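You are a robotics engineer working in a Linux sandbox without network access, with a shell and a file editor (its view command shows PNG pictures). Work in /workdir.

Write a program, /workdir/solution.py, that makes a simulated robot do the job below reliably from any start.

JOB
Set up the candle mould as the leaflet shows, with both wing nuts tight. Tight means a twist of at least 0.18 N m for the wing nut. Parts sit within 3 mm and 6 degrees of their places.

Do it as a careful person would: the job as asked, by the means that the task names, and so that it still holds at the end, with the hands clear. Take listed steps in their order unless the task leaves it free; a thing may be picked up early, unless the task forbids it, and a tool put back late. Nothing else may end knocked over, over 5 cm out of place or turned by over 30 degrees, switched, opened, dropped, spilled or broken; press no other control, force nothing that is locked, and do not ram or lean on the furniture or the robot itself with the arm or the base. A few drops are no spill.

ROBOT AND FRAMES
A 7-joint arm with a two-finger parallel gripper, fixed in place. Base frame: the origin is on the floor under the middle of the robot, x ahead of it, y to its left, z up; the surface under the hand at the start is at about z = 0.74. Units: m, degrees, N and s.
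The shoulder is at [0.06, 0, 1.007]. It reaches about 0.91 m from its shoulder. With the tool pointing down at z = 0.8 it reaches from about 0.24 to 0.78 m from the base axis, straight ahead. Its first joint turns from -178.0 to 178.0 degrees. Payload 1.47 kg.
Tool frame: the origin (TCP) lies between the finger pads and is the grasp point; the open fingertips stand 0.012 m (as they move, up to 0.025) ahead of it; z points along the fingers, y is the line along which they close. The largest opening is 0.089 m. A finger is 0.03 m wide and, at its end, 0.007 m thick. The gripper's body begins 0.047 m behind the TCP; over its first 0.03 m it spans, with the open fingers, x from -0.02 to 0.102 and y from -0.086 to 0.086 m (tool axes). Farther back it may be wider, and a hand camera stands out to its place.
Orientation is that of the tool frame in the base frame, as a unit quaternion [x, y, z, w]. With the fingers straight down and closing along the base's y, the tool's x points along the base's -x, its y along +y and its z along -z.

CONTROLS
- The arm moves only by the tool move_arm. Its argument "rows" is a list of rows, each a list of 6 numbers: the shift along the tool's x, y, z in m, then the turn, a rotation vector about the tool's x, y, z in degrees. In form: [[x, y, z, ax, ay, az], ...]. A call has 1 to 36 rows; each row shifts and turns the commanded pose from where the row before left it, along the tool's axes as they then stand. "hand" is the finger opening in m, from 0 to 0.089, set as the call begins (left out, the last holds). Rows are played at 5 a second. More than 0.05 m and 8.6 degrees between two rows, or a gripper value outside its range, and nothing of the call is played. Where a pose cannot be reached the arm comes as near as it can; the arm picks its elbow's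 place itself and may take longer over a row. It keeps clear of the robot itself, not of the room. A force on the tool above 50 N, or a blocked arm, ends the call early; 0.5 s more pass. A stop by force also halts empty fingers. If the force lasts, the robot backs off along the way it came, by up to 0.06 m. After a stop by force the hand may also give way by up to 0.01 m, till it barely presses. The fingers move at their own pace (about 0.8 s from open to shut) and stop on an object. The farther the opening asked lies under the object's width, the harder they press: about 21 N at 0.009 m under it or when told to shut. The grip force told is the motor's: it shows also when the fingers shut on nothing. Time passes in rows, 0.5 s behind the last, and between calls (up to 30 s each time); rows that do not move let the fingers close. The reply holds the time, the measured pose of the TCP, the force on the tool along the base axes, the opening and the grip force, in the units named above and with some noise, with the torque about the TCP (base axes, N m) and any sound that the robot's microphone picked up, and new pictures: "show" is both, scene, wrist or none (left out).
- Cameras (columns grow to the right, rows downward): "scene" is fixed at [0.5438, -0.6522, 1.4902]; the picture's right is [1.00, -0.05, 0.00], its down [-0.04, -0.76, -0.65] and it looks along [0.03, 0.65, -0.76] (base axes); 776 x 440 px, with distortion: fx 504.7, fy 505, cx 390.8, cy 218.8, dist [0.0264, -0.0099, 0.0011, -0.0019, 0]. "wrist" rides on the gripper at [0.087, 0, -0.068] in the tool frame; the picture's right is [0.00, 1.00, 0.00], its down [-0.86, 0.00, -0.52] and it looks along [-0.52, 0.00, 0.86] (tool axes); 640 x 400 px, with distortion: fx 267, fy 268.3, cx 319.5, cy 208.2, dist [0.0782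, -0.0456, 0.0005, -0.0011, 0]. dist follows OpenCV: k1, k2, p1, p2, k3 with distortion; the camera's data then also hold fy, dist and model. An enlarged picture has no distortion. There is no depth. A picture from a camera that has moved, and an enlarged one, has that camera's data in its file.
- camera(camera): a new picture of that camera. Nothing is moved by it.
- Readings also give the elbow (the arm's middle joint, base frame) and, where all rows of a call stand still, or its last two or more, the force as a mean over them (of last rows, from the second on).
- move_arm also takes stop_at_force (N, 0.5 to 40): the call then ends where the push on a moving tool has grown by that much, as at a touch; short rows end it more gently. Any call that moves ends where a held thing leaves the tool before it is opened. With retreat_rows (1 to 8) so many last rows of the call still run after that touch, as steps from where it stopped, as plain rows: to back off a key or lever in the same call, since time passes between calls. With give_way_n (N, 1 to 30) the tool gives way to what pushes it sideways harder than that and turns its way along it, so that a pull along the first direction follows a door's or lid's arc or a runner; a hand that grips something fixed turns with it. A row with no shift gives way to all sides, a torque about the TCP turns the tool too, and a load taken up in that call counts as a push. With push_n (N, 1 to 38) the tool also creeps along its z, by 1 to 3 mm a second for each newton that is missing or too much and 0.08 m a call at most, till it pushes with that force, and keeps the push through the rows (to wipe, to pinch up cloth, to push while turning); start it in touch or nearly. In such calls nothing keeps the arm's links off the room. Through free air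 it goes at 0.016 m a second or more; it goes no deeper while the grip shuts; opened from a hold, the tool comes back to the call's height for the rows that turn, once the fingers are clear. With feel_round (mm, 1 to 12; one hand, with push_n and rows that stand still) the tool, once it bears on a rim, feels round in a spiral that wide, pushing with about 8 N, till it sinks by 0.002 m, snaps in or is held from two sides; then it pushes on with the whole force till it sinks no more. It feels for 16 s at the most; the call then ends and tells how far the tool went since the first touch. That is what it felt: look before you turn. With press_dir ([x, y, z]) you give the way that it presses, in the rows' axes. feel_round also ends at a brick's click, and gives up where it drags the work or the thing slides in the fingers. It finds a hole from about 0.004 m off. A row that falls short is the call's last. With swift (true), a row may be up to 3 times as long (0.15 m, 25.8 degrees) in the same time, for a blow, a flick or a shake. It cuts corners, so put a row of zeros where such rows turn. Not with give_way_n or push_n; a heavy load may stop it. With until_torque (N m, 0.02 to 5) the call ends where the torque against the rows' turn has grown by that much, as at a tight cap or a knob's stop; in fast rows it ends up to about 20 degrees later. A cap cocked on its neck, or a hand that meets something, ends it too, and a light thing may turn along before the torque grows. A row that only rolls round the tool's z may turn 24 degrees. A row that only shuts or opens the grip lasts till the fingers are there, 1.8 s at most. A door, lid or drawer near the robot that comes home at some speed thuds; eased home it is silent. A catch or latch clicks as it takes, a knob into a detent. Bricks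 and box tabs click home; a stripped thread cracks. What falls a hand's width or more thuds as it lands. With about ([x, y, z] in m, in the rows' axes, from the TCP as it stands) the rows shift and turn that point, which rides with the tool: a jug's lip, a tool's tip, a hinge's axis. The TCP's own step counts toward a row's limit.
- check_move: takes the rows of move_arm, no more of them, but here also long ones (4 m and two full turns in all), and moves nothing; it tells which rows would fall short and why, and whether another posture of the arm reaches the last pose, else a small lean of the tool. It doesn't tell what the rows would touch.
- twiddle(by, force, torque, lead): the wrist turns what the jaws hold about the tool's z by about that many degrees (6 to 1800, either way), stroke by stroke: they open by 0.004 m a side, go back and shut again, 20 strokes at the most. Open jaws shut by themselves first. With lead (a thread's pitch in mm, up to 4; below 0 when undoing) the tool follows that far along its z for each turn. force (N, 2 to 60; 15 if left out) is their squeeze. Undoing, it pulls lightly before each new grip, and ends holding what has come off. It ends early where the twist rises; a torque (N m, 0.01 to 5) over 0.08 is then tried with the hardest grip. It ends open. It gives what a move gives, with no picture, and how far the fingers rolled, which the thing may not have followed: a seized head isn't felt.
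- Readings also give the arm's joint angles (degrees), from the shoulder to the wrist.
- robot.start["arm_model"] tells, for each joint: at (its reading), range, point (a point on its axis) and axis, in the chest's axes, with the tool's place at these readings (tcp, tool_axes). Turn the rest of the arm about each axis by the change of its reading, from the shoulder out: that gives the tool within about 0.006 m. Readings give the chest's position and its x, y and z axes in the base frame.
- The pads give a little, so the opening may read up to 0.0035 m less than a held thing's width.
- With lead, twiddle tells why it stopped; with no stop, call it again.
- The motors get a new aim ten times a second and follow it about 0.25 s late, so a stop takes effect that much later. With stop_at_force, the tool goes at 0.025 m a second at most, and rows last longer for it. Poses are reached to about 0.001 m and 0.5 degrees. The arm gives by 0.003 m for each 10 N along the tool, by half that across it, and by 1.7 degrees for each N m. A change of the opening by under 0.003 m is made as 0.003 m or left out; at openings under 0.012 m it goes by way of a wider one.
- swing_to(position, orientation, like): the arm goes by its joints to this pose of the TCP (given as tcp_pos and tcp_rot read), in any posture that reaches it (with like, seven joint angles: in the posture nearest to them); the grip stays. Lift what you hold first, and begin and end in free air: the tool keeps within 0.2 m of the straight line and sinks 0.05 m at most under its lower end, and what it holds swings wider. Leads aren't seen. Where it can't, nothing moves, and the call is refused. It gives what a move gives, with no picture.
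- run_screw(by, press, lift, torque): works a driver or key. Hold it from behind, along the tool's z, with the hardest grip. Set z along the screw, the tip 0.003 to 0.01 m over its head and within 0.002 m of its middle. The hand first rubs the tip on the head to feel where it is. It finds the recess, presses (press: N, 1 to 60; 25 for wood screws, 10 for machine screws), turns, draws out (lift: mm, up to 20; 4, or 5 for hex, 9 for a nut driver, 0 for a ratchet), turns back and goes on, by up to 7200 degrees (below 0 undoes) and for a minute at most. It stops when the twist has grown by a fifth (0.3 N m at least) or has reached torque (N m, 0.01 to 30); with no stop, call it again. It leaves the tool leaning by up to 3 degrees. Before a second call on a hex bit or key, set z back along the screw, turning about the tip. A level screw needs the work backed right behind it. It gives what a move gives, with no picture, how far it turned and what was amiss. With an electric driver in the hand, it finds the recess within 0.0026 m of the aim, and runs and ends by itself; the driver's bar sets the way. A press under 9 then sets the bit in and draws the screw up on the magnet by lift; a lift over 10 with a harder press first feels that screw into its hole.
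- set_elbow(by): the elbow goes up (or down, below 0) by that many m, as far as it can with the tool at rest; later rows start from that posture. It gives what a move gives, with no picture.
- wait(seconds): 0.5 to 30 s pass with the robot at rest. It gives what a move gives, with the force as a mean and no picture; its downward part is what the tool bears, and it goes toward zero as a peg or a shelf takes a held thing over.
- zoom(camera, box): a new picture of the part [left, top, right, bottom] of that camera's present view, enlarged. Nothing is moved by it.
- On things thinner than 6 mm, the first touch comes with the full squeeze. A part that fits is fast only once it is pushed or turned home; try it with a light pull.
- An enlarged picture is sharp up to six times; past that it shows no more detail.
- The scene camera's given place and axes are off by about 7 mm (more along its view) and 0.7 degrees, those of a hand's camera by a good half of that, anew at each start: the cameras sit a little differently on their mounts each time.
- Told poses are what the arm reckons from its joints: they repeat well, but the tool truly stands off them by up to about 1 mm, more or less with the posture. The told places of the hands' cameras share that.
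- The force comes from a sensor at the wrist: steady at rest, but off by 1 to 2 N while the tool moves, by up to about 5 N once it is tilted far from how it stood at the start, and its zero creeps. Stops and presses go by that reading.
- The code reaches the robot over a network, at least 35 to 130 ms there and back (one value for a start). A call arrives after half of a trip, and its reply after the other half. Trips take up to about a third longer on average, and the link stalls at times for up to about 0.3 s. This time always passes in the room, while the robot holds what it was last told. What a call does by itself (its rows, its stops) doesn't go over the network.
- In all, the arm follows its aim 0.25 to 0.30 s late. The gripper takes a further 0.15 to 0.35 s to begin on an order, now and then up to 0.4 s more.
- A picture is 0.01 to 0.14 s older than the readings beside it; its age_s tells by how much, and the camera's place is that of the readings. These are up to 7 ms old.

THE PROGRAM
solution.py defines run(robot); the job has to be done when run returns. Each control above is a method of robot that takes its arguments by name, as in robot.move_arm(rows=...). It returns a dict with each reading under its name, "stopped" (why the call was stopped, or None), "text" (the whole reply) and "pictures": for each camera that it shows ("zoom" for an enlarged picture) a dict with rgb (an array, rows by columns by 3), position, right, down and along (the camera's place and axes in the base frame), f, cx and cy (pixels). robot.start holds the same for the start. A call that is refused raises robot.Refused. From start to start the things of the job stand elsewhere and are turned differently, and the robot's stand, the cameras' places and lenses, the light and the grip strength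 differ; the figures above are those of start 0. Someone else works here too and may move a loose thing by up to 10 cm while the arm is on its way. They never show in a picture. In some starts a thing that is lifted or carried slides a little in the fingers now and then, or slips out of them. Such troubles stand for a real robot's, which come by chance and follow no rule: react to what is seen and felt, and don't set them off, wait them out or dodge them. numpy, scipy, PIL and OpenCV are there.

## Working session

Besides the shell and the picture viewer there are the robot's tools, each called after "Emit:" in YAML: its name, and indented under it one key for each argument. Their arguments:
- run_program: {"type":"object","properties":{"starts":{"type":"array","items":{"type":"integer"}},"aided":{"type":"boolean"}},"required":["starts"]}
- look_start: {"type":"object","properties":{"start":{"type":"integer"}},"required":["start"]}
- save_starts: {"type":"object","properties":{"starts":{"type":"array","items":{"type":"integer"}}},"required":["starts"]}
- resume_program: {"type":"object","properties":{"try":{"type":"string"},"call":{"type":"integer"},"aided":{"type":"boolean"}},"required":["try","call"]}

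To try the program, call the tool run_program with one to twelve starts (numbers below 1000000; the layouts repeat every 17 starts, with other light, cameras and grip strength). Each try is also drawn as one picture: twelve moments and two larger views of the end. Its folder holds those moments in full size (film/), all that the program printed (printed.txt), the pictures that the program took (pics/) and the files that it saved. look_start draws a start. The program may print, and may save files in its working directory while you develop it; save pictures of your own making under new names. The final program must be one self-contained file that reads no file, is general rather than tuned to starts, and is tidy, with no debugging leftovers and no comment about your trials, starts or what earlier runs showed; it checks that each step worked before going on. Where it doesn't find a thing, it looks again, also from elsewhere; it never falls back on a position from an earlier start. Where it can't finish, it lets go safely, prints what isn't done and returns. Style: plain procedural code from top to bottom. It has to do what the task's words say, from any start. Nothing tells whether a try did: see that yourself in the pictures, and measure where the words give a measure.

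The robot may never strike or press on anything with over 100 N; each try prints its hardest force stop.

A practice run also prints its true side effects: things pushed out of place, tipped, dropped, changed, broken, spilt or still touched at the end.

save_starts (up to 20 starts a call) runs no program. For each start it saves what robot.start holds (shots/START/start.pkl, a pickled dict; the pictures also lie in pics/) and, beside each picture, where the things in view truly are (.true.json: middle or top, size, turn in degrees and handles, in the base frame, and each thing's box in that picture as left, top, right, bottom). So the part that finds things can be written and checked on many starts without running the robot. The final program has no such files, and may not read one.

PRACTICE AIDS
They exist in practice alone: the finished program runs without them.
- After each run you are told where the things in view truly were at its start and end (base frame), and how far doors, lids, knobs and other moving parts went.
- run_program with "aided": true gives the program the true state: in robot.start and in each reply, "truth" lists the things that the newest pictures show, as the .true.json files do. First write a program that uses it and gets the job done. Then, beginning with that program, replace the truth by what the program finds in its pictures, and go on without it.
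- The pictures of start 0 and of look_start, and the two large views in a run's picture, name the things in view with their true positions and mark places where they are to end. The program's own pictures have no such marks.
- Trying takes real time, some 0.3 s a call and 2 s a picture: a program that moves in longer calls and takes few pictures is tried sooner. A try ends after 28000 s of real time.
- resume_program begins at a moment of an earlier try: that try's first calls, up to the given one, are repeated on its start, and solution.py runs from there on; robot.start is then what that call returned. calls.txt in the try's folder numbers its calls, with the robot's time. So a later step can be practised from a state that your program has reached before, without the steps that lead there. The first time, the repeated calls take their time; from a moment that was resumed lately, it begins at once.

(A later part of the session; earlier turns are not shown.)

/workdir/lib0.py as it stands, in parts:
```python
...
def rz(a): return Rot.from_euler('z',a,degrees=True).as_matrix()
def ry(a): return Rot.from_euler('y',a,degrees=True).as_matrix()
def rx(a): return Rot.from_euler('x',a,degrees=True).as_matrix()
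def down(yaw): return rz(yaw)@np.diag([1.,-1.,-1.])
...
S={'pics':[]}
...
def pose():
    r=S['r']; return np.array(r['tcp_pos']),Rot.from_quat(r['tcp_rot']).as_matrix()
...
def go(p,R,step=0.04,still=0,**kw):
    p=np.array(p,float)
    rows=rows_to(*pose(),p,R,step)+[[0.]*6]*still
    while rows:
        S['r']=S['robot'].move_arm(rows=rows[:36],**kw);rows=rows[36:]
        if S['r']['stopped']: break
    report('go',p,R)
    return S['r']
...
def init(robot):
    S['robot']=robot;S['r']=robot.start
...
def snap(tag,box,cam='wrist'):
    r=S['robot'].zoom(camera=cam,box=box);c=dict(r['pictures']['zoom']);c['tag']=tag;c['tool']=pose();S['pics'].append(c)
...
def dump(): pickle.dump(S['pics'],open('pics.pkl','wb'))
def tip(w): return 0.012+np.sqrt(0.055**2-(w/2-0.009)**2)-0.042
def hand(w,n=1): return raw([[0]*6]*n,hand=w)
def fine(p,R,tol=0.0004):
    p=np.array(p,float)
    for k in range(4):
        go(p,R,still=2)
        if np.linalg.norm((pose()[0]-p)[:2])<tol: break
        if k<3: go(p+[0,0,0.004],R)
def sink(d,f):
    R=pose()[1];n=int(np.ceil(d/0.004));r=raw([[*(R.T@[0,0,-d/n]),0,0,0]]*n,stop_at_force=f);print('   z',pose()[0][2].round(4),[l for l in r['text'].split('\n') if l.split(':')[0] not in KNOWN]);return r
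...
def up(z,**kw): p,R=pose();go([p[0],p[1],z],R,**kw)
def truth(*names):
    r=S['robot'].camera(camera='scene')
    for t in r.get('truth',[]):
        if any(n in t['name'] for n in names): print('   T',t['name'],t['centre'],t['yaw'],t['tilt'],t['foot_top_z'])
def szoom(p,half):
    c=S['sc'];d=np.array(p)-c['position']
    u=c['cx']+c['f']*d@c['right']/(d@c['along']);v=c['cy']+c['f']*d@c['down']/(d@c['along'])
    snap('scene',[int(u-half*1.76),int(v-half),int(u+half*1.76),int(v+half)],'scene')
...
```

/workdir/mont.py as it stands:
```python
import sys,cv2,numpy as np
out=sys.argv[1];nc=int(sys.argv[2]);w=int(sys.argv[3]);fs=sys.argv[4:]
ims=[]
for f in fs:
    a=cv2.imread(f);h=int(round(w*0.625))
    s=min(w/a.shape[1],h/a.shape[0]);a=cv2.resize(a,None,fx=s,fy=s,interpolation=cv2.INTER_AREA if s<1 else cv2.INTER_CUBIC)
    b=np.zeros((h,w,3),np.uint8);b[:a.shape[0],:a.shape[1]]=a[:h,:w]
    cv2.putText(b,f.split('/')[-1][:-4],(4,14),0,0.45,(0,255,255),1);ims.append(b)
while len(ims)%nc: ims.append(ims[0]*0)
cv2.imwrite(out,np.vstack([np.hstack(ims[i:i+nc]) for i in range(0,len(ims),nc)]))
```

```bash
cd /workdir; grep -v '^go' runs/008_start0/printed.txt | sed 's/; the commanded pose.*got//; s/ \[[-0-9, ]*\] \[[-0-9. ]*\]$//' | cut -c1-200 | grep -v 'err \[[ -]*0\.[01]* *-*0\.[01]* *-*0\.[01]* *\]' | head -50;  python3 mont.py pics/m.png 4 480 runs/008_start0/pics/*zoom.png
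```

```text
swing [0.5  0.   1.05] err [ 0.4  0.3 -0.4] [-0.11  0.    0.34] None [-0.1, -0.1, 0.1] 0.0887 0.1
raw [ 0.4805 -0.0856  0.772 ] err [ 0.  -0.1  0.3] [0. 0. 0.] None [-0.2, -0.4, 0.8] 0.0443 20.5
raw [0.6552 0.0008 0.7987] err [ 0.4  0.1 -7.8] [ 0.11 -0.23  0.12] stopped in row 4: the force on the tool changed by as much as was asked [-0.5, -0.3, 0.3] 0.0443 20.0
   z 0.7909 ["stopped in row 4: the force on the tool changed by as much as was asked"]
   T square seal [0.656, 0.0, 0.771] 0.0 0 [0.759, 0.784]
   z 0.7909 []
   T square seal [0.656, 0.0, 0.771] 0.0 0 [0.759, 0.784]
   T square seal [0.656, 0.0, 0.771] 0.0 0 [0.759, 0.784]
raw [ 0.7064 -0.2053  0.7718] err [0.3 0.  0.5] [-0.   -0.16  0.49] None [-0.3, -0.1, 2.8] 0.0418 18.2
[-0.         -0.17364818 -0.98480775]
raw [ 0.6553 -0.0669  0.7992] err [ 0.7 -0.2 -2.2] [-0.16 -0.32  0.  ] stopped in row 3: the force on the tool changed by as much as was asked [0.5, 0.0, 0.3] 0.0418 18.0
   z 0.797 ["stopped in row 3: the force on the tool changed by as much as was asked"]
raw [ 0.656  -0.0671  0.797 ] err [-1.   0.1 -0.1] [-0.    0.49 -0.  ] None [0.1, -0.1, 0.1] 0.0555 0.1
   T six-sided seal [0.655, -0.068, 0.771] 90.0 3 [0.757, 0.785]
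raw [0.6541 0.0006 0.8809] err [  0.9   0.3 -16.3] [0. 0. 0.] stopped in row 7: the force on the tool changed by as much as was asked [0.4, 0.2, -0.4] 0.0047 19.6
   z 0.8646 ["stopped in row 7: the force on the tool changed by as much as was asked"]
   T wick pin [0.536, 0.219, 0.797] 85.0 0 [0.744, 0.85]
   T wick pin [0.654, 0.0, 0.822] 90.0 1 [0.769, 0.875]
   T wick pin [0.526, 0.119, 0.797] 85.0 0 [0.744, 0.85]
   T pin block [0.531, 0.169, 0.748] -95.0 0 [0.74, 0.756]
raw [0.655  0.0009 0.8646] err [ 0.3  0.  -0.5] [ 0.   -0.23  0.  ] None [-0.1, 0.1, 3.9] 0.0047 19.3
   z 0.8641 []
raw [0.6553 0.0009 0.8641] err [-0.2  0.   0. ] [0.   0.23 0.  ] None [0.2, -0.1, 0.1] 0.0301 0.0
   T wick pin [0.536, 0.219, 0.797] 85.0 0 [0.744, 0.85]
   T wick pin [0.655, 0.0, 0.821] 90.0 1 [0.768, 0.875]
   T wick pin [0.526, 0.119, 0.797] 85.0 0 [0.744, 0.85]
   T pin block [0.531, 0.169, 0.748] -95.0 0 [0.74, 0.756]
raw [ 0.6554 -0.0672  0.8818] err [  0.1  -0.2 -14.8] [0.   0.11 0.  ] stopped in row 6: the force on the tool changed by as much as was asked [0.1, 0.0, 0.0] 0.0047 19.3
   z 0.867 ["stopped in row 6: the force on the tool changed by as much as was asked"]
   T wick pin [0.536, 0.219, 0.797] 84.0 0 [0.744, 0.85]
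   T wick pin [0.655, 0.0, 0.821] 90.0 1 [0.768, 0.875]
   T wick pin [0.655, -0.068, 0.824] 90.0 0 [0.771, 0.877]
   T pin block [0.531, 0.169, 0.748] -96.0 0 [0.74, 0.756]
raw [ 0.6555 -0.0674  0.867 ] err [ 0.   0.1 -1.2] [-0.   -0.23 -0.  ] None [0.5, -0.1, 3.6] 0.0047 19.5
   z 0.8658 []
raw [ 0.6555 -0.0673  0.8658] err [-0.8  0.2 -2.2] [0. 0. 0.] None [0.1, -0.1, 0.1] 0.0301 0.0
   T wick pin [0.536, 0.219, 0.797] 84.0 0 [0.744, 0.85]
   T wick pin [0.655, 0.0, 0.821] 90.0 1 [0.768, 0.875]
   T wick pin [0.655, -0.068, 0.823] 90.0 0 [0.77, 0.876]
   T pin block [0.531, 0.169, 0.748] -96.0 0 [0.74, 0.756]
raw [0.5987 0.4354 0.819 ] err [0.  0.  0.3] [-0.14 -0.08  0.  ] None [0.0, -0.1, 0.4] 0.0459 20.4
raw [0.6552 0.001  0.8659] err [  0.   -0.1 -10.3] [-0.    0.11 -0.  ] stopped in row 5: the force on the tool changed by as much as was asked [-0.3, 0.1, -0.2] 0.0459 20.8
   z 0.8556 ["stopped in row 5: the force on the tool changed by as much as was asked"]
   T square mould tube [0.656, 0.0, 0.816] -180.0 0 [0.776, 0.856]
raw [0.6552 0.0009 0.8556] err [-0.3  0.  -4.9] [ 0.   -0.11  0.  ] None [-1.3, 0.0, 2.5] 0.0459 20.3
   z 0.8507 []
   T square mould tube [0.656, 0.0, 0.811] -180.0 0 [0.771, 0.852]
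raw [0.6549 0.0009 0.8507] err [ 0.7  0.2 -1.7] [0. 0. 0.] None [0.0, 0.0, 0.1] 0.0564 0.0
   T square mould tube [0.655, 0.0, 0.811] -180.0 0 [0.771, 0.851]
raw [0.6712 0.1892 0.8197] err [ 0.1 -0.1  0.3] [0. 0. 0.] None [0.3, 0.0, 0.4] 0.0459 20.9
```

View /workdir/pics/m.png

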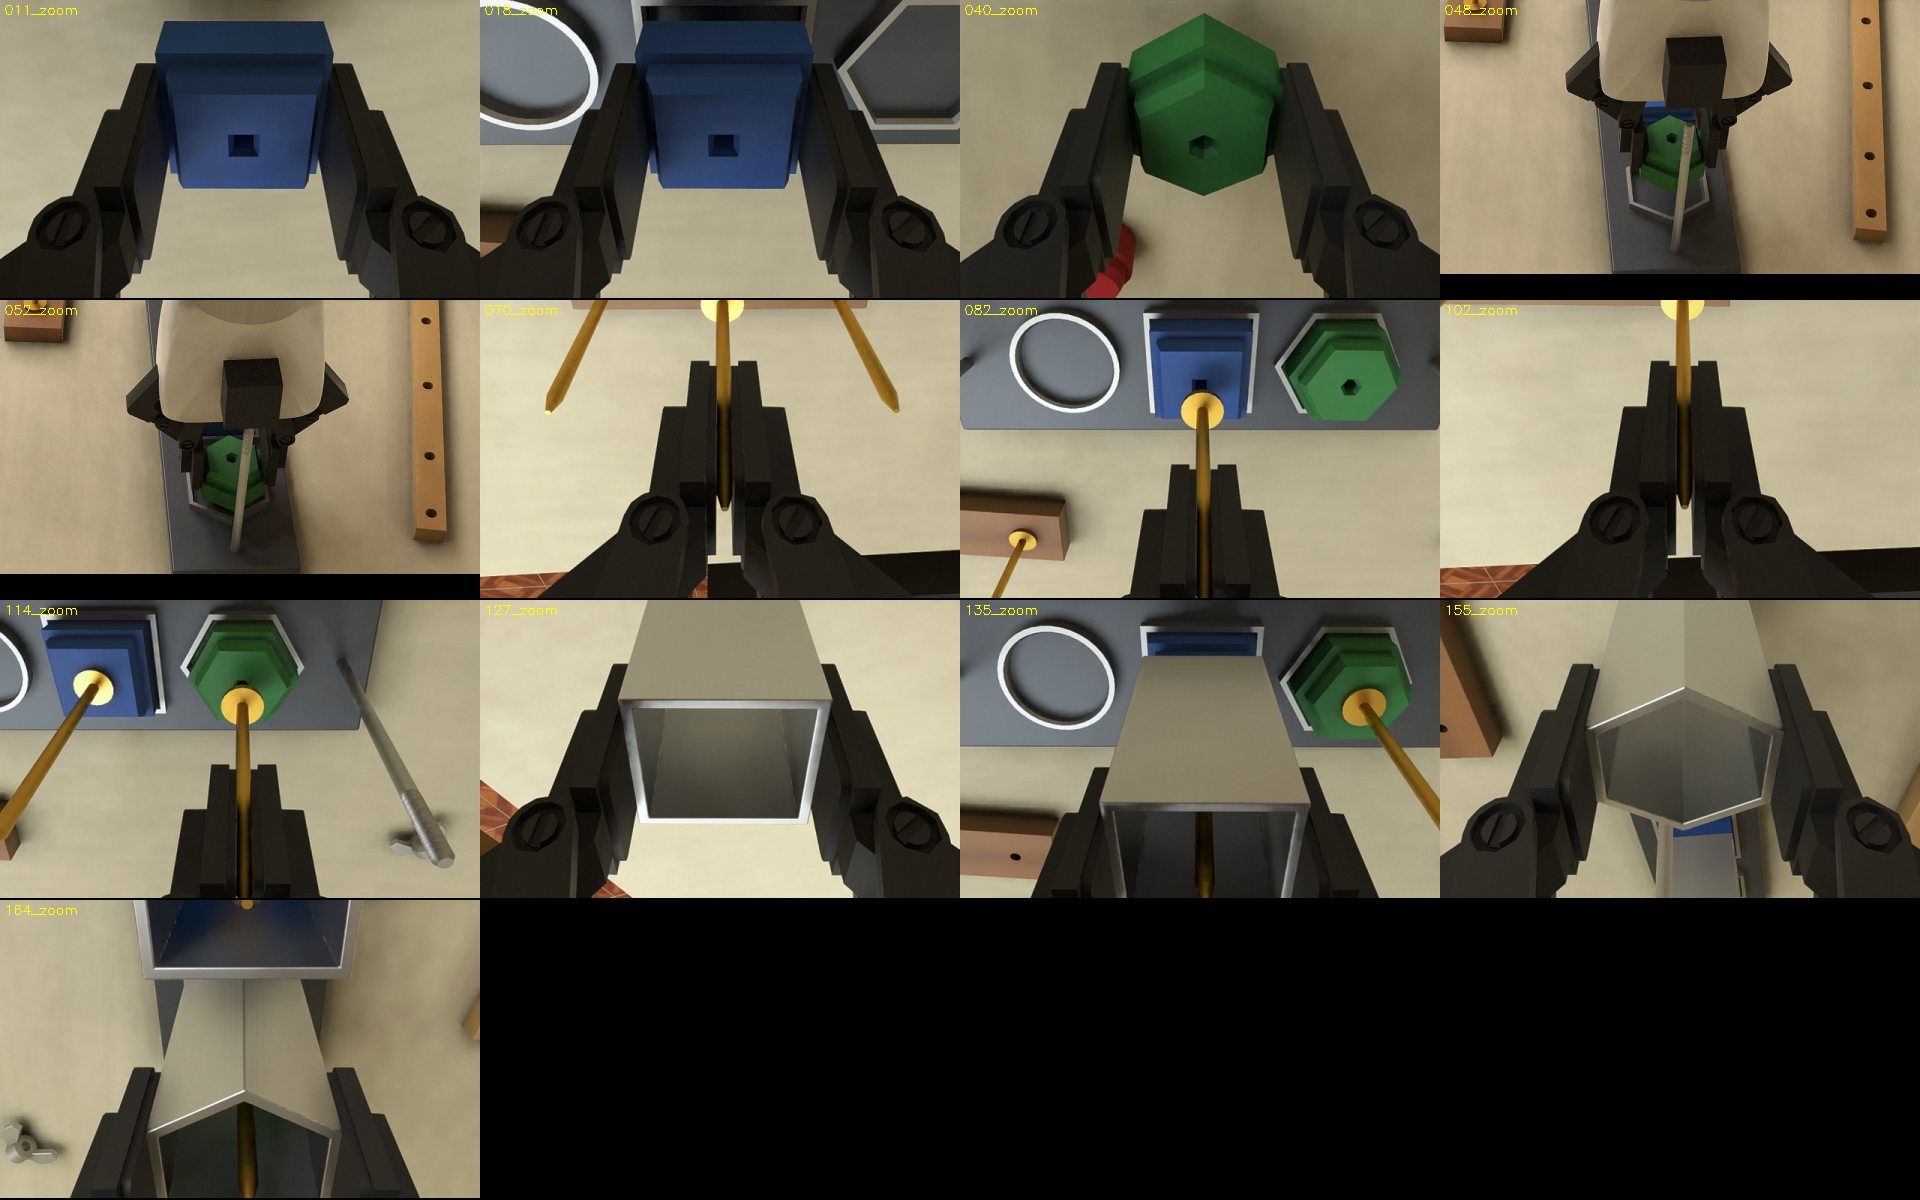

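```bash
cd /workdir
cat lib0.py > solution.py; cat >> solution.py <<'E'
def run(robot):
    init(robot);S['sc']=robot.camera(camera='scene')['pictures']['scene']
    a=np.radians(25);u,v=0.0045,0.007
    xt=np.array([0,-np.sin(a),np.cos(a)]);zt=np.array([0,-np.cos(a),-np.sin(a)]);G=np.array([xt,np.cross(zt,xt),zt]).T
    g=np.array([0,0,0.012])-G@[0.015-v,0,tip(0.04)-u]
    Rn=rz(124.2)@rx(90);pn=np.array([0.5141,-0.1942,0.748])-Rn@[0,0,0.01]
    p,R=pn+Rn@g,Rn@G
    go([*p[:2],1.0],down(34),hand=0.052);go([*p[:2],0.9],R);go(p+[0,0,0.02],R);fine(p,R);snap('pre',[220,200,420,325]);szoom(p,40)
    hand(0.028);hand(0.028,2);snap('held',[240,220,400,320]);up(0.8);snap('held',[240,220,400,320]);up(0.96);truth('nut')
    Rn=rz(90);pn=np.array([0.655,-0.1178,0.879]);p,R=pn+Rn@g,Rn@G
    go([0.55,-0.15,0.98],down(0));go(p+[0,0,0.05],R);truth('nut');fine(p+[0,0,0.005],R);snap('over',[240,220,400,320]);szoom(pn,40);truth('nut')
    dump()
E
tail -3 runs/008_start0/calls.txt
```

```text
147 180.1 s move_arm
148 181.6 s move_arm
149 181.7 s camera
```

Emit:
resume_program:
  try: "008_start0"
  call: 148
  aided: true

```text
start 0: the program ran to its end; ended at 200 s after 21 calls; force stops 0; side effects: cm nut1 is still touched; picture: runs/009_start0/film.png
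truly, at the start (base frame, m): round seal middle [0.644, -0.338, 0.752], turned -49.0 degrees; round mould tube middle [0.863, 0.264, 0.78], turned -135.0 degrees; wick pin middle [0.536, 0.219, 0.797], turned 85.0 degrees; square seal middle [0.481, -0.086, 0.752], turned -27.0 degrees; square mould tube middle [0.599, 0.434, 0.78], turned 152.0 degrees; wick pin middle [0.531, 0.17, 0.797], turned 85.0 degrees; six-sided seal middle [0.705, -0.207, 0.752], turned 88.0 degrees; six-sided mould tube middle [0.673, 0.188, 0.78], turned 22.0 degrees; wick pin middle [0.527, 0.12, 0.797], turned 85.0 degrees; wick bridge middle [0.812, 0.023, 0.747], turned -100.0 degrees; wing nut middle [0.551, -0.304, 0.748], turned 125.0 degrees; wing nut middle [0.514, -0.195, 0.748], turned 124.0 degrees; mould base middle [0.655, 0.0, 0.81], turned -90.0 degrees; pin block middle [0.531, 0.17, 0.748], turned -95.0 degrees
truly, at the end (base frame, m): round seal middle [0.644, -0.338, 0.752], turned -49.0 degrees; round mould tube middle [0.863, 0.264, 0.78], turned -135.0 degrees; wick pin middle [0.536, 0.219, 0.797], turned 84.0 degrees; square seal middle [0.655, 0.0, 0.768], turned 0.0 degrees; square mould tube middle [0.655, 0.0, 0.811], turned -180.0 degrees; wick pin middle [0.655, 0.001, 0.821], turned 90.0 degrees; six-sided seal middle [0.655, -0.068, 0.768], turned 90.0 degrees; six-sided mould tube middle [0.656, -0.068, 0.811], turned 30.0 degrees; wick pin middle [0.655, -0.068, 0.821], turned 89.0 degrees; wick bridge middle [0.812, 0.023, 0.747], turned -100.0 degrees; wing nut middle [0.551, -0.304, 0.748], turned 125.0 degrees; wing nut middle [0.655, -0.118, 0.893], turned 90.0 degrees; mould base middle [0.655, 0.0, 0.81], turned -90.0 degrees; pin block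 middle [0.531, 0.169, 0.748], turned -96.0 degrees; leaflet middle [0.998, -0.007, 0.873], turned -85.0 degrees
go [ 0.5165 -0.1925  1.    ] err [-1.2  0.6 -0.3] [-0.19 -0.18 -0.17] None [0.2, 0.0, 0.1] 0.0515 0.2 [-23, 3, 0, 107, 0, 68, -56] [  0.481 -56.681]
go [ 0.5165 -0.1925  0.9   ] err [ 0.4 -0.5  0.8] [ 0.19 -0.07 -0.18] None [0.0, 0.1, -0.1] 0.0515 0.2 [-15, 21, 1, 100, -19, 76, -41] [  0.506 -54.35 ]
go [ 0.5165 -0.1925  0.789 ] err [-1.  -0.6  0. ] [ 0.15  0.04 -0.18] None [-0.1, 0.3, -0.1] 0.0515 0.1 [-15, 30, 0, 105, -21, 62, -36] [  0.487 -54.4  ]
go [ 0.5165 -0.1925  0.769 ] err [ 0.4 -0.1 -0.2] [-0.25  0.08  0.29] None [0.1, 0.0, 0.0] 0.0515 0.1 [-15, 33, 0, 105, -22, 60, -35] [  0.487 -54.669]
raw [ 0.5169 -0.1926  0.7688] err [0.1 0.  0.2] [ 0.03 -0.11  0.01] None [0.0, 0.0, 0.1] 0.04 20.7 [-15, 33, 0, 105, -22, 60, -35] [  0.486 -54.691]
raw [ 0.517  -0.1926  0.769 ] err [0. 0. 0.] [0. 0. 0.] None [0.0, 0.1, 0.2] 0.04 21.3 [-15, 33, 0, 105, -22, 60, -35] [  0.486 -54.691]
go [ 0.517  -0.1926  0.8   ] err [-0.5 -0.3  0.1] [-0.01  0.11  0.1 ] None [0.3, -0.2, -0.4] 0.04 20.7 [-15, 29, 0, 105, -21, 63, -36] [  0.487 -54.837]
go [ 0.5165 -0.1929  0.96  ] err [ 0.4  1.3 -0.3] [ 0.11  0.03 -0.02] None [0.3, 0.2, -0.6] 0.04 20.7 [-14, 18, 0, 94, -18, 84, -43] [  0.524 -54.672]
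   T wing nut [0.551, -0.304, 0.748] 125.0 90 [0.74, 0.756]
   T wing nut [0.515, -0.195, 0.94] 124.0 90 [0.932, 0.948]
go [ 0.55 -0.15  0.98] err [ 0.6 -1.1  1.1] [-0.11  0.11 -0.34] None [0.2, -0.1, -0.3] 0.04 20.8 [-16, 7, 0, 105, 0, 67, -16] [  0.49  -16.774]
go [ 0.634  -0.1178  0.9419] err [-0.2  0.1  0.3] [0.29 0.   0.18] None [-0.1, -0.3, -0.1] 0.04 21.7 [-12, 7, 0, 127, 146, 21, -153] [ 0.338 -4.775]
   T wing nut [0.551, -0.304, 0.748] 125.0 90 [0.74, 0.756]
   T wing nut [0.655, -0.118, 0.938] 90.0 1 [0.928, 0.948]
go [ 0.634  -0.1178  0.8969] err [-0.   0.2 -0.4] [-0.18  0.07  0.29] None [0.2, -0.2, 0.0] 0.04 20.6 [-11, 12, -1, 128, 152, 27, -160] [ 0.345 -5.254]
   T wing nut [0.551, -0.304, 0.748] 125.0 90 [0.74, 0.756]
   T wing nut [0.655, -0.118, 0.893] 90.0 0 [0.883, 0.903]
```

```bash
cd /workdir; python3 mont.py pics/m.png 3 560 runs/009_start0/pics/*zoom.png; tail -2 runs/009_start0/calls.txt
cat lib0.py > solution.py; cat >> solution.py <<'E'
def run(robot):
    init(robot);S['sc']=robot.camera(camera='scene')['pictures']['scene'];pn=np.array([0.655,-0.1178,0.879])
    sink(0.012,3);truth('nut');szoom(pn,20);sink(0.004,6);truth('nut');szoom(pn,20)
    sink(-0.0015,6)
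    hand(0.052);hand(0.052,3);truth('nut');szoom(pn,20);snap('rel',[240,220,400,320])
    p,R=pose();go(p-0.04*R[:,2]+[0,0,0.03],R);truth('nut')
    go([0.58,-0.118,0.97],down(0));truth('nut')
    fine([0.655,-0.1178,0.96],down(0));snap('top',[260,150,380,225])
    dump()
E
```

```text
168 200.2 s zoom
169 200.4 s camera
```

View /workdir/pics/m.png

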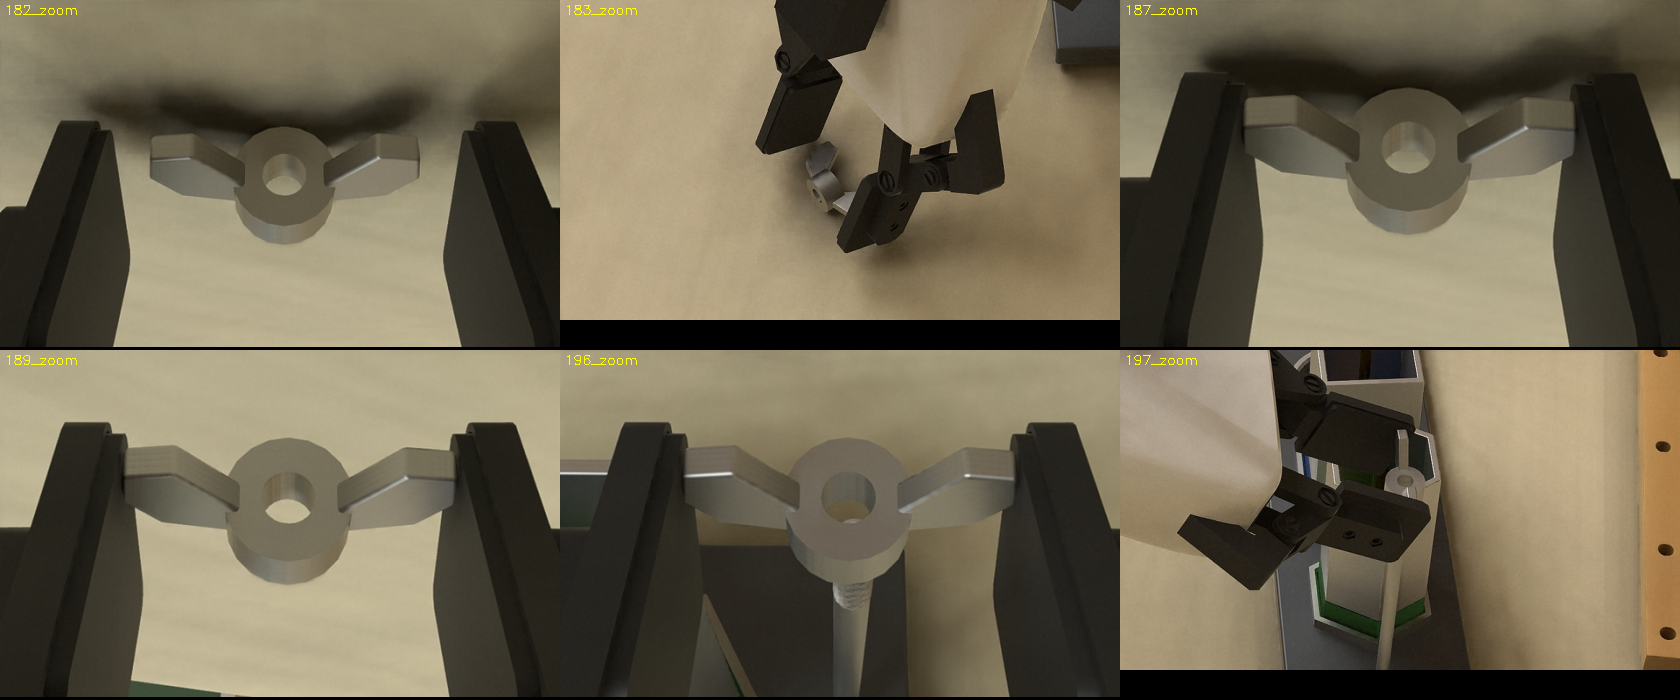

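Emit:
resume_program:
  try: "009_start0"
  call: 169
  aided: true

```text
start 0: the program crashed; ended at 203 s after 7 calls; force stops 0; side effects: cm nut1 is still touched; picture: runs/010_start0/film.png
truly, at the start (base frame, m): round seal middle [0.644, -0.338, 0.752], turned -49.0 degrees; round mould tube middle [0.863, 0.264, 0.78], turned -135.0 degrees; wick pin middle [0.536, 0.219, 0.797], turned 85.0 degrees; square seal middle [0.481, -0.086, 0.752], turned -27.0 degrees; square mould tube middle [0.599, 0.434, 0.78], turned 152.0 degrees; wick pin middle [0.531, 0.17, 0.797], turned 85.0 degrees; six-sided seal middle [0.705, -0.207, 0.752], turned 88.0 degrees; six-sided mould tube middle [0.673, 0.188, 0.78], turned 22.0 degrees; wick pin middle [0.527, 0.12, 0.797], turned 85.0 degrees; wick bridge middle [0.812, 0.023, 0.747], turned -100.0 degrees; wing nut middle [0.551, -0.304, 0.748], turned 125.0 degrees; wing nut middle [0.514, -0.195, 0.748], turned 124.0 degrees; mould base middle [0.655, 0.0, 0.81], turned -90.0 degrees; pin block middle [0.531, 0.17, 0.748], turned -95.0 degrees
truly, at the end (base frame, m): round seal middle [0.644, -0.338, 0.752], turned -49.0 degrees; round mould tube middle [0.863, 0.264, 0.78], turned -135.0 degrees; wick pin middle [0.536, 0.219, 0.797], turned 84.0 degrees; square seal middle [0.655, 0.0, 0.768], turned 0.0 degrees; square mould tube middle [0.655, 0.0, 0.811], turned -180.0 degrees; wick pin middle [0.655, 0.001, 0.821], turned 90.0 degrees; six-sided seal middle [0.655, -0.068, 0.768], turned 90.0 degrees; six-sided mould tube middle [0.656, -0.068, 0.811], turned 30.0 degrees; wick pin middle [0.655, -0.068, 0.821], turned 89.0 degrees; wick bridge middle [0.812, 0.023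, 0.747], turned -100.0 degrees; wing nut middle [0.551, -0.304, 0.748], turned 125.0 degrees; wing nut middle [0.656, -0.118, 0.884], turned 90.0 degrees; mould base middle [0.655, 0.0, 0.81], turned -90.0 degrees; pin block middle [0.531, 0.169, 0.748], turned -96.0 degrees; leaflet middle [0.998, -0.007, 0.873], turned -85.0 degrees
raw [ 0.634  -0.1177  0.8963] err [ 0.6 -0.1 -4.2] [0. 0. 0.] stopped in row 3: the force on the tool changed by as much as was asked; the commanded pose now lies on the row's line, as far along as the tool got [0.0, -0.2, 0.0] 0.04 20.5 [-11, 13, -2, 128, 152, 28, -161] [ 0.347 -5.335]
   z 0.8921 ["stopped in row 3: the force on the tool changed by as much as was asked; the commanded pose now lies on the row's line, as far along as the tool got"]
   T wing nut [0.551, -0.304, 0.748] 125.0 90 [0.74, 0.756]
   T wing nut [0.656, -0.118, 0.888] 90.0 2 [0.878, 0.899]
raw [ 0.6346 -0.1178  0.8921] err [-0.3 -0.3 -4.6] [0. 0. 0.] None [0.0, -0.4, 0.2] 0.04 20.5 [-11, 13, -2, 128, 152, 29, -161] [ 0.348 -5.35 ]
   z 0.8875 []
   T wing nut [0.551, -0.304, 0.748] 125.0 90 [0.74, 0.756]
   T wing nut [0.656, -0.118, 0.884] 90.0 2 [0.874, 0.894]
Traceback (most recent call last):
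  File "solution.py", line 77, in run
    sink(-0.0015,6)
    ~~~~^^^^^^^^^^^
  File "solution.py", line 62, in sink
    R=pose()[1];n=int(np.ceil(d/0.004));r=raw([[*(R.T@[0,0,-d/n]),0,0,0]]*n,stop_at_force=f);print('   z',pose()[0][2].round(4),[l for l in r['text'].split('\n') if l.split(':')[0] not in KNOWN]);return r
                                                           ~~^~
ZeroDivisionError: float division by zero
```

```bash
cd /workdir; sed -i "s/    sink(-0.0015,6)/    sink(0.012,3);truth('nut');szoom(pn,20);sink(0.002,5);truth('nut')/" solution.py
```

```text
(no output)
```

Emit:
resume_program:
  try: "009_start0"
  call: 169
  aided: true

```text
start 0: the program ran to its end; ended at 217 s after 25 calls; force stops 0; side effects: none; picture: runs/011_start0/film.png
truly, at the start (base frame, m): round seal middle [0.644, -0.338, 0.752], turned -49.0 degrees; round mould tube middle [0.863, 0.264, 0.78], turned -135.0 degrees; wick pin middle [0.536, 0.219, 0.797], turned 85.0 degrees; square seal middle [0.481, -0.086, 0.752], turned -27.0 degrees; square mould tube middle [0.599, 0.434, 0.78], turned 152.0 degrees; wick pin middle [0.531, 0.17, 0.797], turned 85.0 degrees; six-sided seal middle [0.705, -0.207, 0.752], turned 88.0 degrees; six-sided mould tube middle [0.673, 0.188, 0.78], turned 22.0 degrees; wick pin middle [0.527, 0.12, 0.797], turned 85.0 degrees; wick bridge middle [0.812, 0.023, 0.747], turned -100.0 degrees; wing nut middle [0.551, -0.304, 0.748], turned 125.0 degrees; wing nut middle [0.514, -0.195, 0.748], turned 124.0 degrees; mould base middle [0.655, 0.0, 0.81], turned -90.0 degrees; pin block middle [0.531, 0.17, 0.748], turned -95.0 degrees
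truly, at the end (base frame, m): round seal middle [0.644, -0.338, 0.752], turned -49.0 degrees; round mould tube middle [0.863, 0.264, 0.78], turned -135.0 degrees; wick pin middle [0.536, 0.219, 0.797], turned 84.0 degrees; square seal middle [0.655, 0.0, 0.768], turned 0.0 degrees; square mould tube middle [0.656, 0.0, 0.811], turned -180.0 degrees; wick pin middle [0.655, 0.001, 0.821], turned 90.0 degrees; six-sided seal middle [0.656, -0.068, 0.768], turned 90.0 degrees; six-sided mould tube middle [0.656, -0.068, 0.811], turned 30.0 degrees; wick pin middle [0.655, -0.068, 0.821], turned 89.0 degrees; wick bridge middle [0.812, 0.023, 0.747], turned -100.0 degrees; wing nut middle [0.551, -0.304, 0.748], turned 125.0 degrees; wing nut middle [0.655, -0.119, 0.881], turned 90.0 degrees; mould base middle [0.655, 0.0, 0.81], turned -90.0 degrees; leaflet middle [0.998, -0.007, 0.873], turned -85.0 degrees; pin block middle [0.531, 0.169, 0.748], turned -96.0 degrees
06 -0.16 -0.1 ] None [0.1, -0.2, 0.1] 0.04 20.5 [-11, 13, -2, 128, 152, 29, -161] [ 0.348 -5.228]
   z 0.8876 []
   T wing nut [0.551, -0.304, 0.748] 125.0 90 [0.74, 0.756]
   T wing nut [0.656, -0.118, 0.884] 90.0 1 [0.874, 0.894]
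raw [ 0.6342 -0.1182  0.8876] err [ 0.1 -0.4 -3.8] [-0.06 -0.25  0.1 ] stopped in row 3: the force on the tool changed by as much as was asked; the commanded pose now lies on the row's line, as far along as the tool got [0.0, -0.3, 0.7] 0.04 21.1 [-11, 14, -2, 128, 153, 30, -162] [ 0.349 -5.294]
   z 0.8838 ["stopped in row 3: the force on the tool changed by as much as was asked; the commanded pose now lies on the row's line, as far along as the tool got"]
   T wing nut [0.551, -0.304, 0.748] 125.0 90 [0.74, 0.756]
   T wing nut [0.655, -0.119, 0.881] 90.0 0 [0.871, 0.891]
raw [ 0.6343 -0.1186  0.8838] err [ 0.   0.1 -0.1] [-0.03 -0.1  -0.16] None [-1.0, -1.4, 3.4] 0.04 20.7 [-11, 14, -2, 128, 153, 30, -162] [ 0.349 -5.235]
   z 0.8837 []
   T wing nut [0.551, -0.304, 0.748] 125.0 90 [0.74, 0.756]
   T wing nut [0.655, -0.119, 0.881] 90.0 0 [0.871, 0.891]
raw [ 0.6343 -0.1185  0.8837] err [ 0.   1.2 -1.6] [-0.    0.16 -0.  ] None [0.2, -0.3, 0.2] 0.0515 0.0 [-11, 14, -2, 128, 153, 30, -162] [ 0.349 -5.214]
raw [ 0.6343 -0.1173  0.8821] err [-0.1  0.   0. ] [0. 0. 0.] None [0.1, -0.2, 0.2] 0.0515 0.0 [-11, 14, -2, 128, 153, 30, -162] [ 0.349 -5.215]
   T wing nut [0.551, -0.304, 0.748] 125.0 90 [0.74, 0.756]
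   T wing nut [0.655, -0.119, 0.881] 90.0 0 [0.871, 0.891]
go [ 0.5979 -0.1173  0.9289] err [-0.3 -0.4  0.3] [ 0.06  0.1  -0.1 ] None [0.2, -0.1, 0.3] 0.0515 0.1 [-11, 2, -2, 134, 148, 25, -157] [ 0.305 -5.486]
   T wing nut [0.551, -0.304, 0.748] 125.0 90 [0.74, 0.756]
   T wing nut [0.655, -0.119, 0.881] 90.0 0 [0.871, 0.891]
go [ 0.58  -0.118  0.97 ] err [ 0.2 -0.3 -0.4] [ 0.   -0.23 -0.23] None [0.1, 0.1, 0.1] 0.0515 0.0 [-12, 11, 0, 101, 0, 66, -12] [  0.502 -12.583]
   T wing nut [0.551, -0.304, 0.748] 125.0 90 [0.74, 0.756]
   T wing nut [0.655, -0.119, 0.881] 90.0 0 [0.871, 0.891]
go [ 0.655  -0.1178  0.96  ] err [ 0.5  0.9 -0.5] [0.11 0.23 0.34] None [0.3, 0.1, 0.1] 0.0515 0.0 [-11, 27, 0, 81, 0, 71, -11] [  0.568 -11.45 ]
go [ 0.655  -0.1178  0.964 ] err [-0.2 -0.1 -0.2] [ 0.11  0.23 -0.23] None [0.3, 0.2, 0.0] 0.0515 0.1 [-11, 27, 0, 80, 0, 72, -11] [  0.569 -10.983]
go [ 0.655  -0.1178  0.96  ] err [-0.1 -0.3  0.4] [ 0.   -0.34  0.34] None [0.2, 0.1, 0.2] 0.0515 0.1 [-11, 27, 0, 81, 0, 70, -11] [  0.566 -11.572]
```

```bash
cd /workdir
cat lib0.py > solution.py; cat >> solution.py <<'E'
def run(robot):
    init(robot);S['sc']=robot.camera(camera='scene')['pictures']['scene']
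    c=np.array([0.8122,0.0246,0.74]);R=ry(-14)@down(79.85);R=Rot.from_rotvec(np.radians(14)*(rz(-100.15)@[1,0,0])).as_matrix()@down(79.85);print(R[:,2])
    p=c+[0,0,0.0065]-R[:,2]*tip(0.02)
    go([0.68,0.03,1.0],down(80),hand=0.04);go([0.76,0.03,0.92],R);go(p-0.04*R[:,2],R);fine(p,R);szoom(c,30)
    hand(0.008);hand(0.008,2);truth('bridge');go(p+[-0.01,0,0.03],R);truth('bridge');snap('held',[120,100,520,350]);szoom(c,30)
    go(p+[-0.06,0,0.01],R);sink(0.02,4);hand(0.04);truth('bridge');go(pose()[0]-0.05*R[:,2],R)
    r=robot.camera(camera='scene');t=[t for t in r['truth'] if 'bridge' in t['name']][0]
    y=t['yaw']+180;c=np.array(t['centre'])+[0,0.0012,0];z=0.743+tip(0.02)
    go([c[0],c[1],0.80],down(y));fine([c[0],c[1],z],down(y));hand(0.008);hand(0.008,2);up(0.95);snap('held',[120,30,520,280])
    go([0.655,0.0012,0.97],down(90));fine([0.655,0.0012,z+0.139+0.005],down(90.1));snap('over',[120,30,520,280]);robot.camera(camera='wrist');truth('bridge')
    sink(0.04,4);truth('bridge','pin');szoom([0.655,0,0.86],60);hand(0.03);up(0.97);truth('bridge','pin')
    a=np.radians(25);u,v=0.0045,0.007
    xt=np.array([0,-np.sin(a),np.cos(a)]);zt=np.array([0,-np.cos(a),-np.sin(a)]);G=np.array([xt,np.cross(zt,xt),zt]).T
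    g=np.array([0,0,0.012])-G@[0.015-v,0,tip(0.04)-u]
    Rn=rz(124.2)@rx(90);pn=np.array([0.5141,-0.1942,0.748])-Rn@[0,0,0.01]
    p,R=pn+Rn@g,Rn@G
    go([*p[:2],1.0],down(34),hand=0.052);go([*p[:2],0.9],R);go(p+[0,0,0.02],R);fine(p,R)
    hand(0.028);hand(0.028,2);up(0.96)
    Rn=rz(90);pn=np.array([0.6547,-0.1182,0.879]);p,R=pn+Rn@g,Rn@G
    go([0.55,-0.15,0.98],down(0));go(p+[0,0,0.05],R);fine(p+[0,0,0.004],R)
    sink(0.010,5);truth('nut');szoom(pn,20);hand(0.052);truth('nut')
    p,R=pose();go(p-0.04*R[:,2]+[0,0,0.03],R)
    go([0.58,-0.118,0.97],down(0));truth('nut')
    go([0.655,-0.1178,0.96],down(0))
    dump()
E
```

```text
(no output)
```

Emit:
resume_program:
  try: "008_start0"
  call: 148
  aided: true

```text
start 0: the program ran to its end; ended at 264 s after 77 calls; force stops 0; side effects: none; picture: runs/012_start0/film.png
truly, at the start (base frame, m): round seal middle [0.644, -0.338, 0.752], turned -49.0 degrees; round mould tube middle [0.863, 0.264, 0.78], turned -135.0 degrees; wick pin middle [0.536, 0.219, 0.797], turned 85.0 degrees; square seal middle [0.481, -0.086, 0.752], turned -27.0 degrees; square mould tube middle [0.599, 0.434, 0.78], turned 152.0 degrees; wick pin middle [0.531, 0.17, 0.797], turned 85.0 degrees; six-sided seal middle [0.705, -0.207, 0.752], turned 88.0 degrees; six-sided mould tube middle [0.673, 0.188, 0.78], turned 22.0 degrees; wick pin middle [0.527, 0.12, 0.797], turned 85.0 degrees; wick bridge middle [0.812, 0.023, 0.747], turned -100.0 degrees; wing nut middle [0.551, -0.304, 0.748], turned 125.0 degrees; wing nut middle [0.514, -0.195, 0.748], turned 124.0 degrees; mould base middle [0.655, 0.0, 0.81], turned -90.0 degrees; pin block middle [0.531, 0.17, 0.748], turned -95.0 degrees
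truly, at the end (base frame, m): round seal middle [0.644, -0.338, 0.752], turned -49.0 degrees; round mould tube middle [0.863, 0.264, 0.78], turned -135.0 degrees; wick pin middle [0.536, 0.219, 0.797], turned 84.0 degrees; square seal middle [0.655, 0.0, 0.768], turned 0.0 degrees; square mould tube middle [0.655, 0.001, 0.811], turned -179.0 degrees; wick pin middle [0.655, 0.001, 0.821], turned 90.0 degrees; six-sided seal middle [0.655, -0.068, 0.768], turned 90.0 degrees; six-sided mould tube middle [0.656, -0.068, 0.811], turned 30.0 degrees; wick pin middle [0.655, -0.068, 0.821], turned 89.0 degrees; wick bridge middle [0.655, 0.0, 0.858], turned -90.0 degrees; wing nut middle [0.551, -0.304, 0.748], turned 125.0 degrees; wing nut middle [0.548, -0.238, 0.748], turned 129.0 degrees; mould base middle [0.655, 0.0, 0.81], turned -90.0 degrees; leaflet middle [0.998, -0.007, 0.873], turned -85.0 degrees; pin block middle [0.531, 0.169, 0.748], turned -96.0 degrees
154] [ 0.339 -4.921]
go [ 0.6337 -0.1182  0.8959] err [-0.8  0.2 -0.3] [ 0.1  -0.09  0.06] None [0.0, 0.0, 0.3] 0.0276 0.1 [-12, 12, -1, 128, 152, 28, -160] [ 0.345 -4.898]
go [ 0.6337 -0.1182  0.8999] err [0.7 0.3 0.6] [ 0.1  -0.09  0.06] None [0.0, -0.2, 0.4] 0.0276 0.0 [-12, 12, -1, 128, 151, 27, -160] [ 0.345 -4.881]
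go [ 0.6337 -0.1182  0.8959] err [-0.8 -0.3 -0.3] [ 0.05 -0.09 -0.51] None [0.2, -0.2, 0.2] 0.0276 0.0 [-12, 12, -1, 128, 153, 28, -161] [ 0.344 -4.709]
go [ 0.6337 -0.1182  0.8999] err [ 0.4 -0.7  0.6] [-0.09  0.16  0.35] None [0.0, -0.3, 0.2] 0.0276 0.0 [-12, 12, -1, 127, 151, 27, -159] [ 0.345 -5.266]
go [ 0.6337 -0.1182  0.8959] err [ 0.5  0.7 -0.6] [-0.23  0.16 -0.28] None [0.0, -0.2, 0.1] 0.0276 0.0 [-12, 12, -1, 128, 153, 27, -161] [ 0.345 -5.055]
go [ 0.6337 -0.1182  0.8999] err [-0.5 -0.4  0.9] [0.32 0.07 0.34] None [0.1, -0.2, 0.1] 0.0276 0.1 [-12, 11, -1, 128, 150, 27, -159] [ 0.344 -4.868]
go [ 0.6337 -0.1182  0.8959] err [ 0.4  0.9 -0.8] [-0.23 -0.25 -0.28] None [0.1, -0.1, 0.1] 0.0276 0.0 [-12, 12, -1, 128, 153, 28, -161] [ 0.345 -4.973]
raw [ 0.6341 -0.1173  0.8951] err [ 0.2 -0.7 -5.9] [-0.   -0.16  0.  ] stopped in row 3: the force on the tool changed by as much as was asked; the commanded pose now lies on the row's line, as far along as the tool got [-0.1, -0.4, 0.6] 0.0276 0.1 [-12, 13, -1, 128, 153, 29, -162] [ 0.347 -4.971]
   z 0.8892 ["stopped in row 3: the force on the tool changed by as much as was asked; the commanded pose now lies on the row's line, as far along as the tool got"]
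   T wing nut [0.551, -0.304, 0.748] 125.0 90 [0.74, 0.756]
   T wing nut [0.548, -0.238, 0.748] 129.0 90 [0.734, 0.761]
raw [ 0.6343 -0.118   0.8892] err [-0.8  0.3  0. ] [0.   0.06 0.  ] None [0.1, -0.2, 0.2] 0.0515 0.1 [-12, 13, -1, 128, 153, 29, -162] [ 0.346 -4.977]
   T wing nut [0.551, -0.304, 0.748] 125.0 90 [0.74, 0.756]
   T wing nut [0.548, -0.238, 0.748] 129.0 90 [0.734, 0.761]
go [ 0.5971 -0.1175  0.9359] err [ 0.2  0.2 -0.6] [0. 0. 0.] None [-0.1, -0.2, 0.1] 0.0515 0.1 [-12, 1, -1, 134, 148, 24, -157] [ 0.304 -5.286]
go [ 0.58  -0.118  0.97 ] err [0.5 0.5 0.2] [-0.11  0.23 -0.11] None [0.2, 0.2, 0.1] 0.0515 0.0 [-13, 12, 0, 101, 0, 66, -12] [  0.504 -12.606]
   T wing nut [0.551, -0.304, 0.748] 125.0 90 [0.74, 0.756]
   T wing nut [0.548, -0.238, 0.748] 129.0 90 [0.734, 0.761]
go [ 0.655  -0.1178  0.96  ] err [ 0.2 -0.2  1. ] [-0.11 -0.11  0.11] None [0.0, 0.2, 0.1] 0.0515 0.1 [-12, 27, 1, 81, 0, 71, -10] [  0.567 -11.328]
```

```bash
cd /workdir; sed 's/; the commanded pose.*got//; s/\] \[[-0-9. ]*\]$//' runs/012_start0/printed.txt | cut -c1-190 | grep -v -e 'wick pin' -e 'pin block'| head -64 | awk 'NR<3|| (NR>5)' | cut -c1-230 | grep -e '  T' -e raw -e stopped -e '0.9[0-9] *\]' ;  python3 mont.py pics/m.png 3 560 runs/012_start0/pics/*zoom.png; grep -n 'stopped\|left' runs/012_start0/calls.txt | tail
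```

```text
raw [0.8061 0.0256 0.7715] err [ 0.5  0.1 -0.3] [-0.01  0.16  0.16] None [0.2, -0.1, 0.2] 0.0211 20.9 [-1, 61, 7, 60, -13, 45, -70
raw [0.8066 0.0257 0.7712] err [0. 0. 0.] [ 0.02 -0.   -0.16] None [0.0, -0.1, 0.3] 0.0211 21.5 [-1, 61, 7, 60, -13, 45, -70
   T wick bridge [0.812, 0.023, 0.747] -100.0 0 [0.74, 0.754]
   T wick bridge [0.801, 0.024, 0.776] -100.0 0 [0.769, 0.783]
raw [0.7478 0.025  0.7844] err [  0.7   0.4 -13.4] [-0.05  0.26 -0.09] stopped in row 5: the force on the tool changed by as much as was asked [-0.1, 0.0, 1.3] 0.0211 20.3 [-3, 47, 7, 84, -1
   z 0.771 ["stopped in row 5: the force on the tool changed by as much as was asked"]
raw [0.7485 0.0254 0.771 ] err [0.1 0.  0. ] [0. 0. 0.] None [0.4, 0.2, 0.2] 0.0397 0.1 [-3, 47, 7, 84, -14, 34, -67
   T wick bridge [0.754, 0.023, 0.747] -100.0 0 [0.74, 0.754]
raw [0.7539 0.0239 0.7679] err [0.  0.1 0. ] [ 0.07 -0.09 -0.48] None [0.2, 0.4, -0.1] 0.0201 21.0 [-3, 60, 10, 58, -10, 62, -73
raw [0.7539 0.024  0.7679] err [0. 0. 0.] [0. 0. 0.] None [0.1, 0.2, 0.1] 0.0201 21.1 [-3, 60, 10, 58, -10, 62, -73
go [0.7539 0.024  0.95  ] err [-1.   1.5 -0.3] [-0.16  0.01  0.  ] None [0.2, 0.3, -0.6] 0.0201 20.9 [-1, 57, 10, 34, -9, 89, -75
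go [0.655  0.0012 0.97  ] err [ 0.5  0.7 -0.4] [-0.16 -0.32  0.16] None [0.1, 0.2, -0.3] 0.0201 20.9 [-11, 25, 14, 84, -6, 71, -85
   T wick bridge [0.655, 0.0, 0.891] -90.0 0 [0.884, 0.899]
raw [0.655  0.0011 0.912 ] err [  0.1  -0.2 -32.8] [ 0.   -0.   -0.08] stopped in row 10: the force on the tool changed by as much as was asked [0.2, 0.3, 0.2] 0.0201 21.1 [-11, 29, 13, 92, 
   z 0.8792 ["stopped in row 10: the force on the tool changed by as much as was asked"]
   T wick bridge [0.655, 0.0, 0.858] -90.0 1 [0.85, 0.867]
raw [0.6551 0.0009 0.8792] err [0.  0.1 0.1] [-0.    0.    0.08] None [0.4, 0.1, 0.1] 0.0295 0.0 [-11, 29, 13, 92, -8, 59, -84
go [0.6551 0.001  0.97  ] err [ 0.  -0.2 -0.7] [0. 0. 0.] None [0.3, 0.1, -0.1] 0.0295 0.0 [-11, 25, 14, 83, -6, 71, -86
   T wick bridge [0.655, 0.0, 0.858] -90.0 1 [0.85, 0.866]
raw [ 0.5171 -0.1922  0.7701] err [0. 0. 0.] [0. 0. 0.] None [0.1, -0.1, -0.1] 0.0276 0.1 [-15, 33, 0, 105, -22, 60, -34
raw [ 0.5171 -0.1922  0.7701] err [-0.1  0.   0. ] [0. 0. 0.] None [0.1, 0.0, -0.2] 0.0276 0.1 [-15, 33, 0, 105, -22, 60, -34
go [ 0.517  -0.1922  0.96  ] err [-0.8  0.1 -0.5] [ 0.06 -0.12  0.08] None [0.1, 0.0, -0.5] 0.0276 0.0 [-15, 18, 1, 94, -18, 84, -43
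go [ 0.55 -0.15  0.98] err [ 0.6  0.  -0.1] [-0.34  0.23  0.23] None [0.0, 0.1, 0.0] 0.0276 0.1 [-16, 7, 0, 105, 0, 66, -16
raw [ 0.6341 -0.1173  0.8951] err [ 0.2 -0.7 -5.9] [-0.   -0.16  0.  ] stopped in row 3: the force on the tool changed by as much as was asked [-0.1, -0.4, 0.6] 0.0276 0.1 [-12, 13, -1, 128,
   z 0.8892 ["stopped in row 3: the force on the tool changed by as much as was asked"]
```

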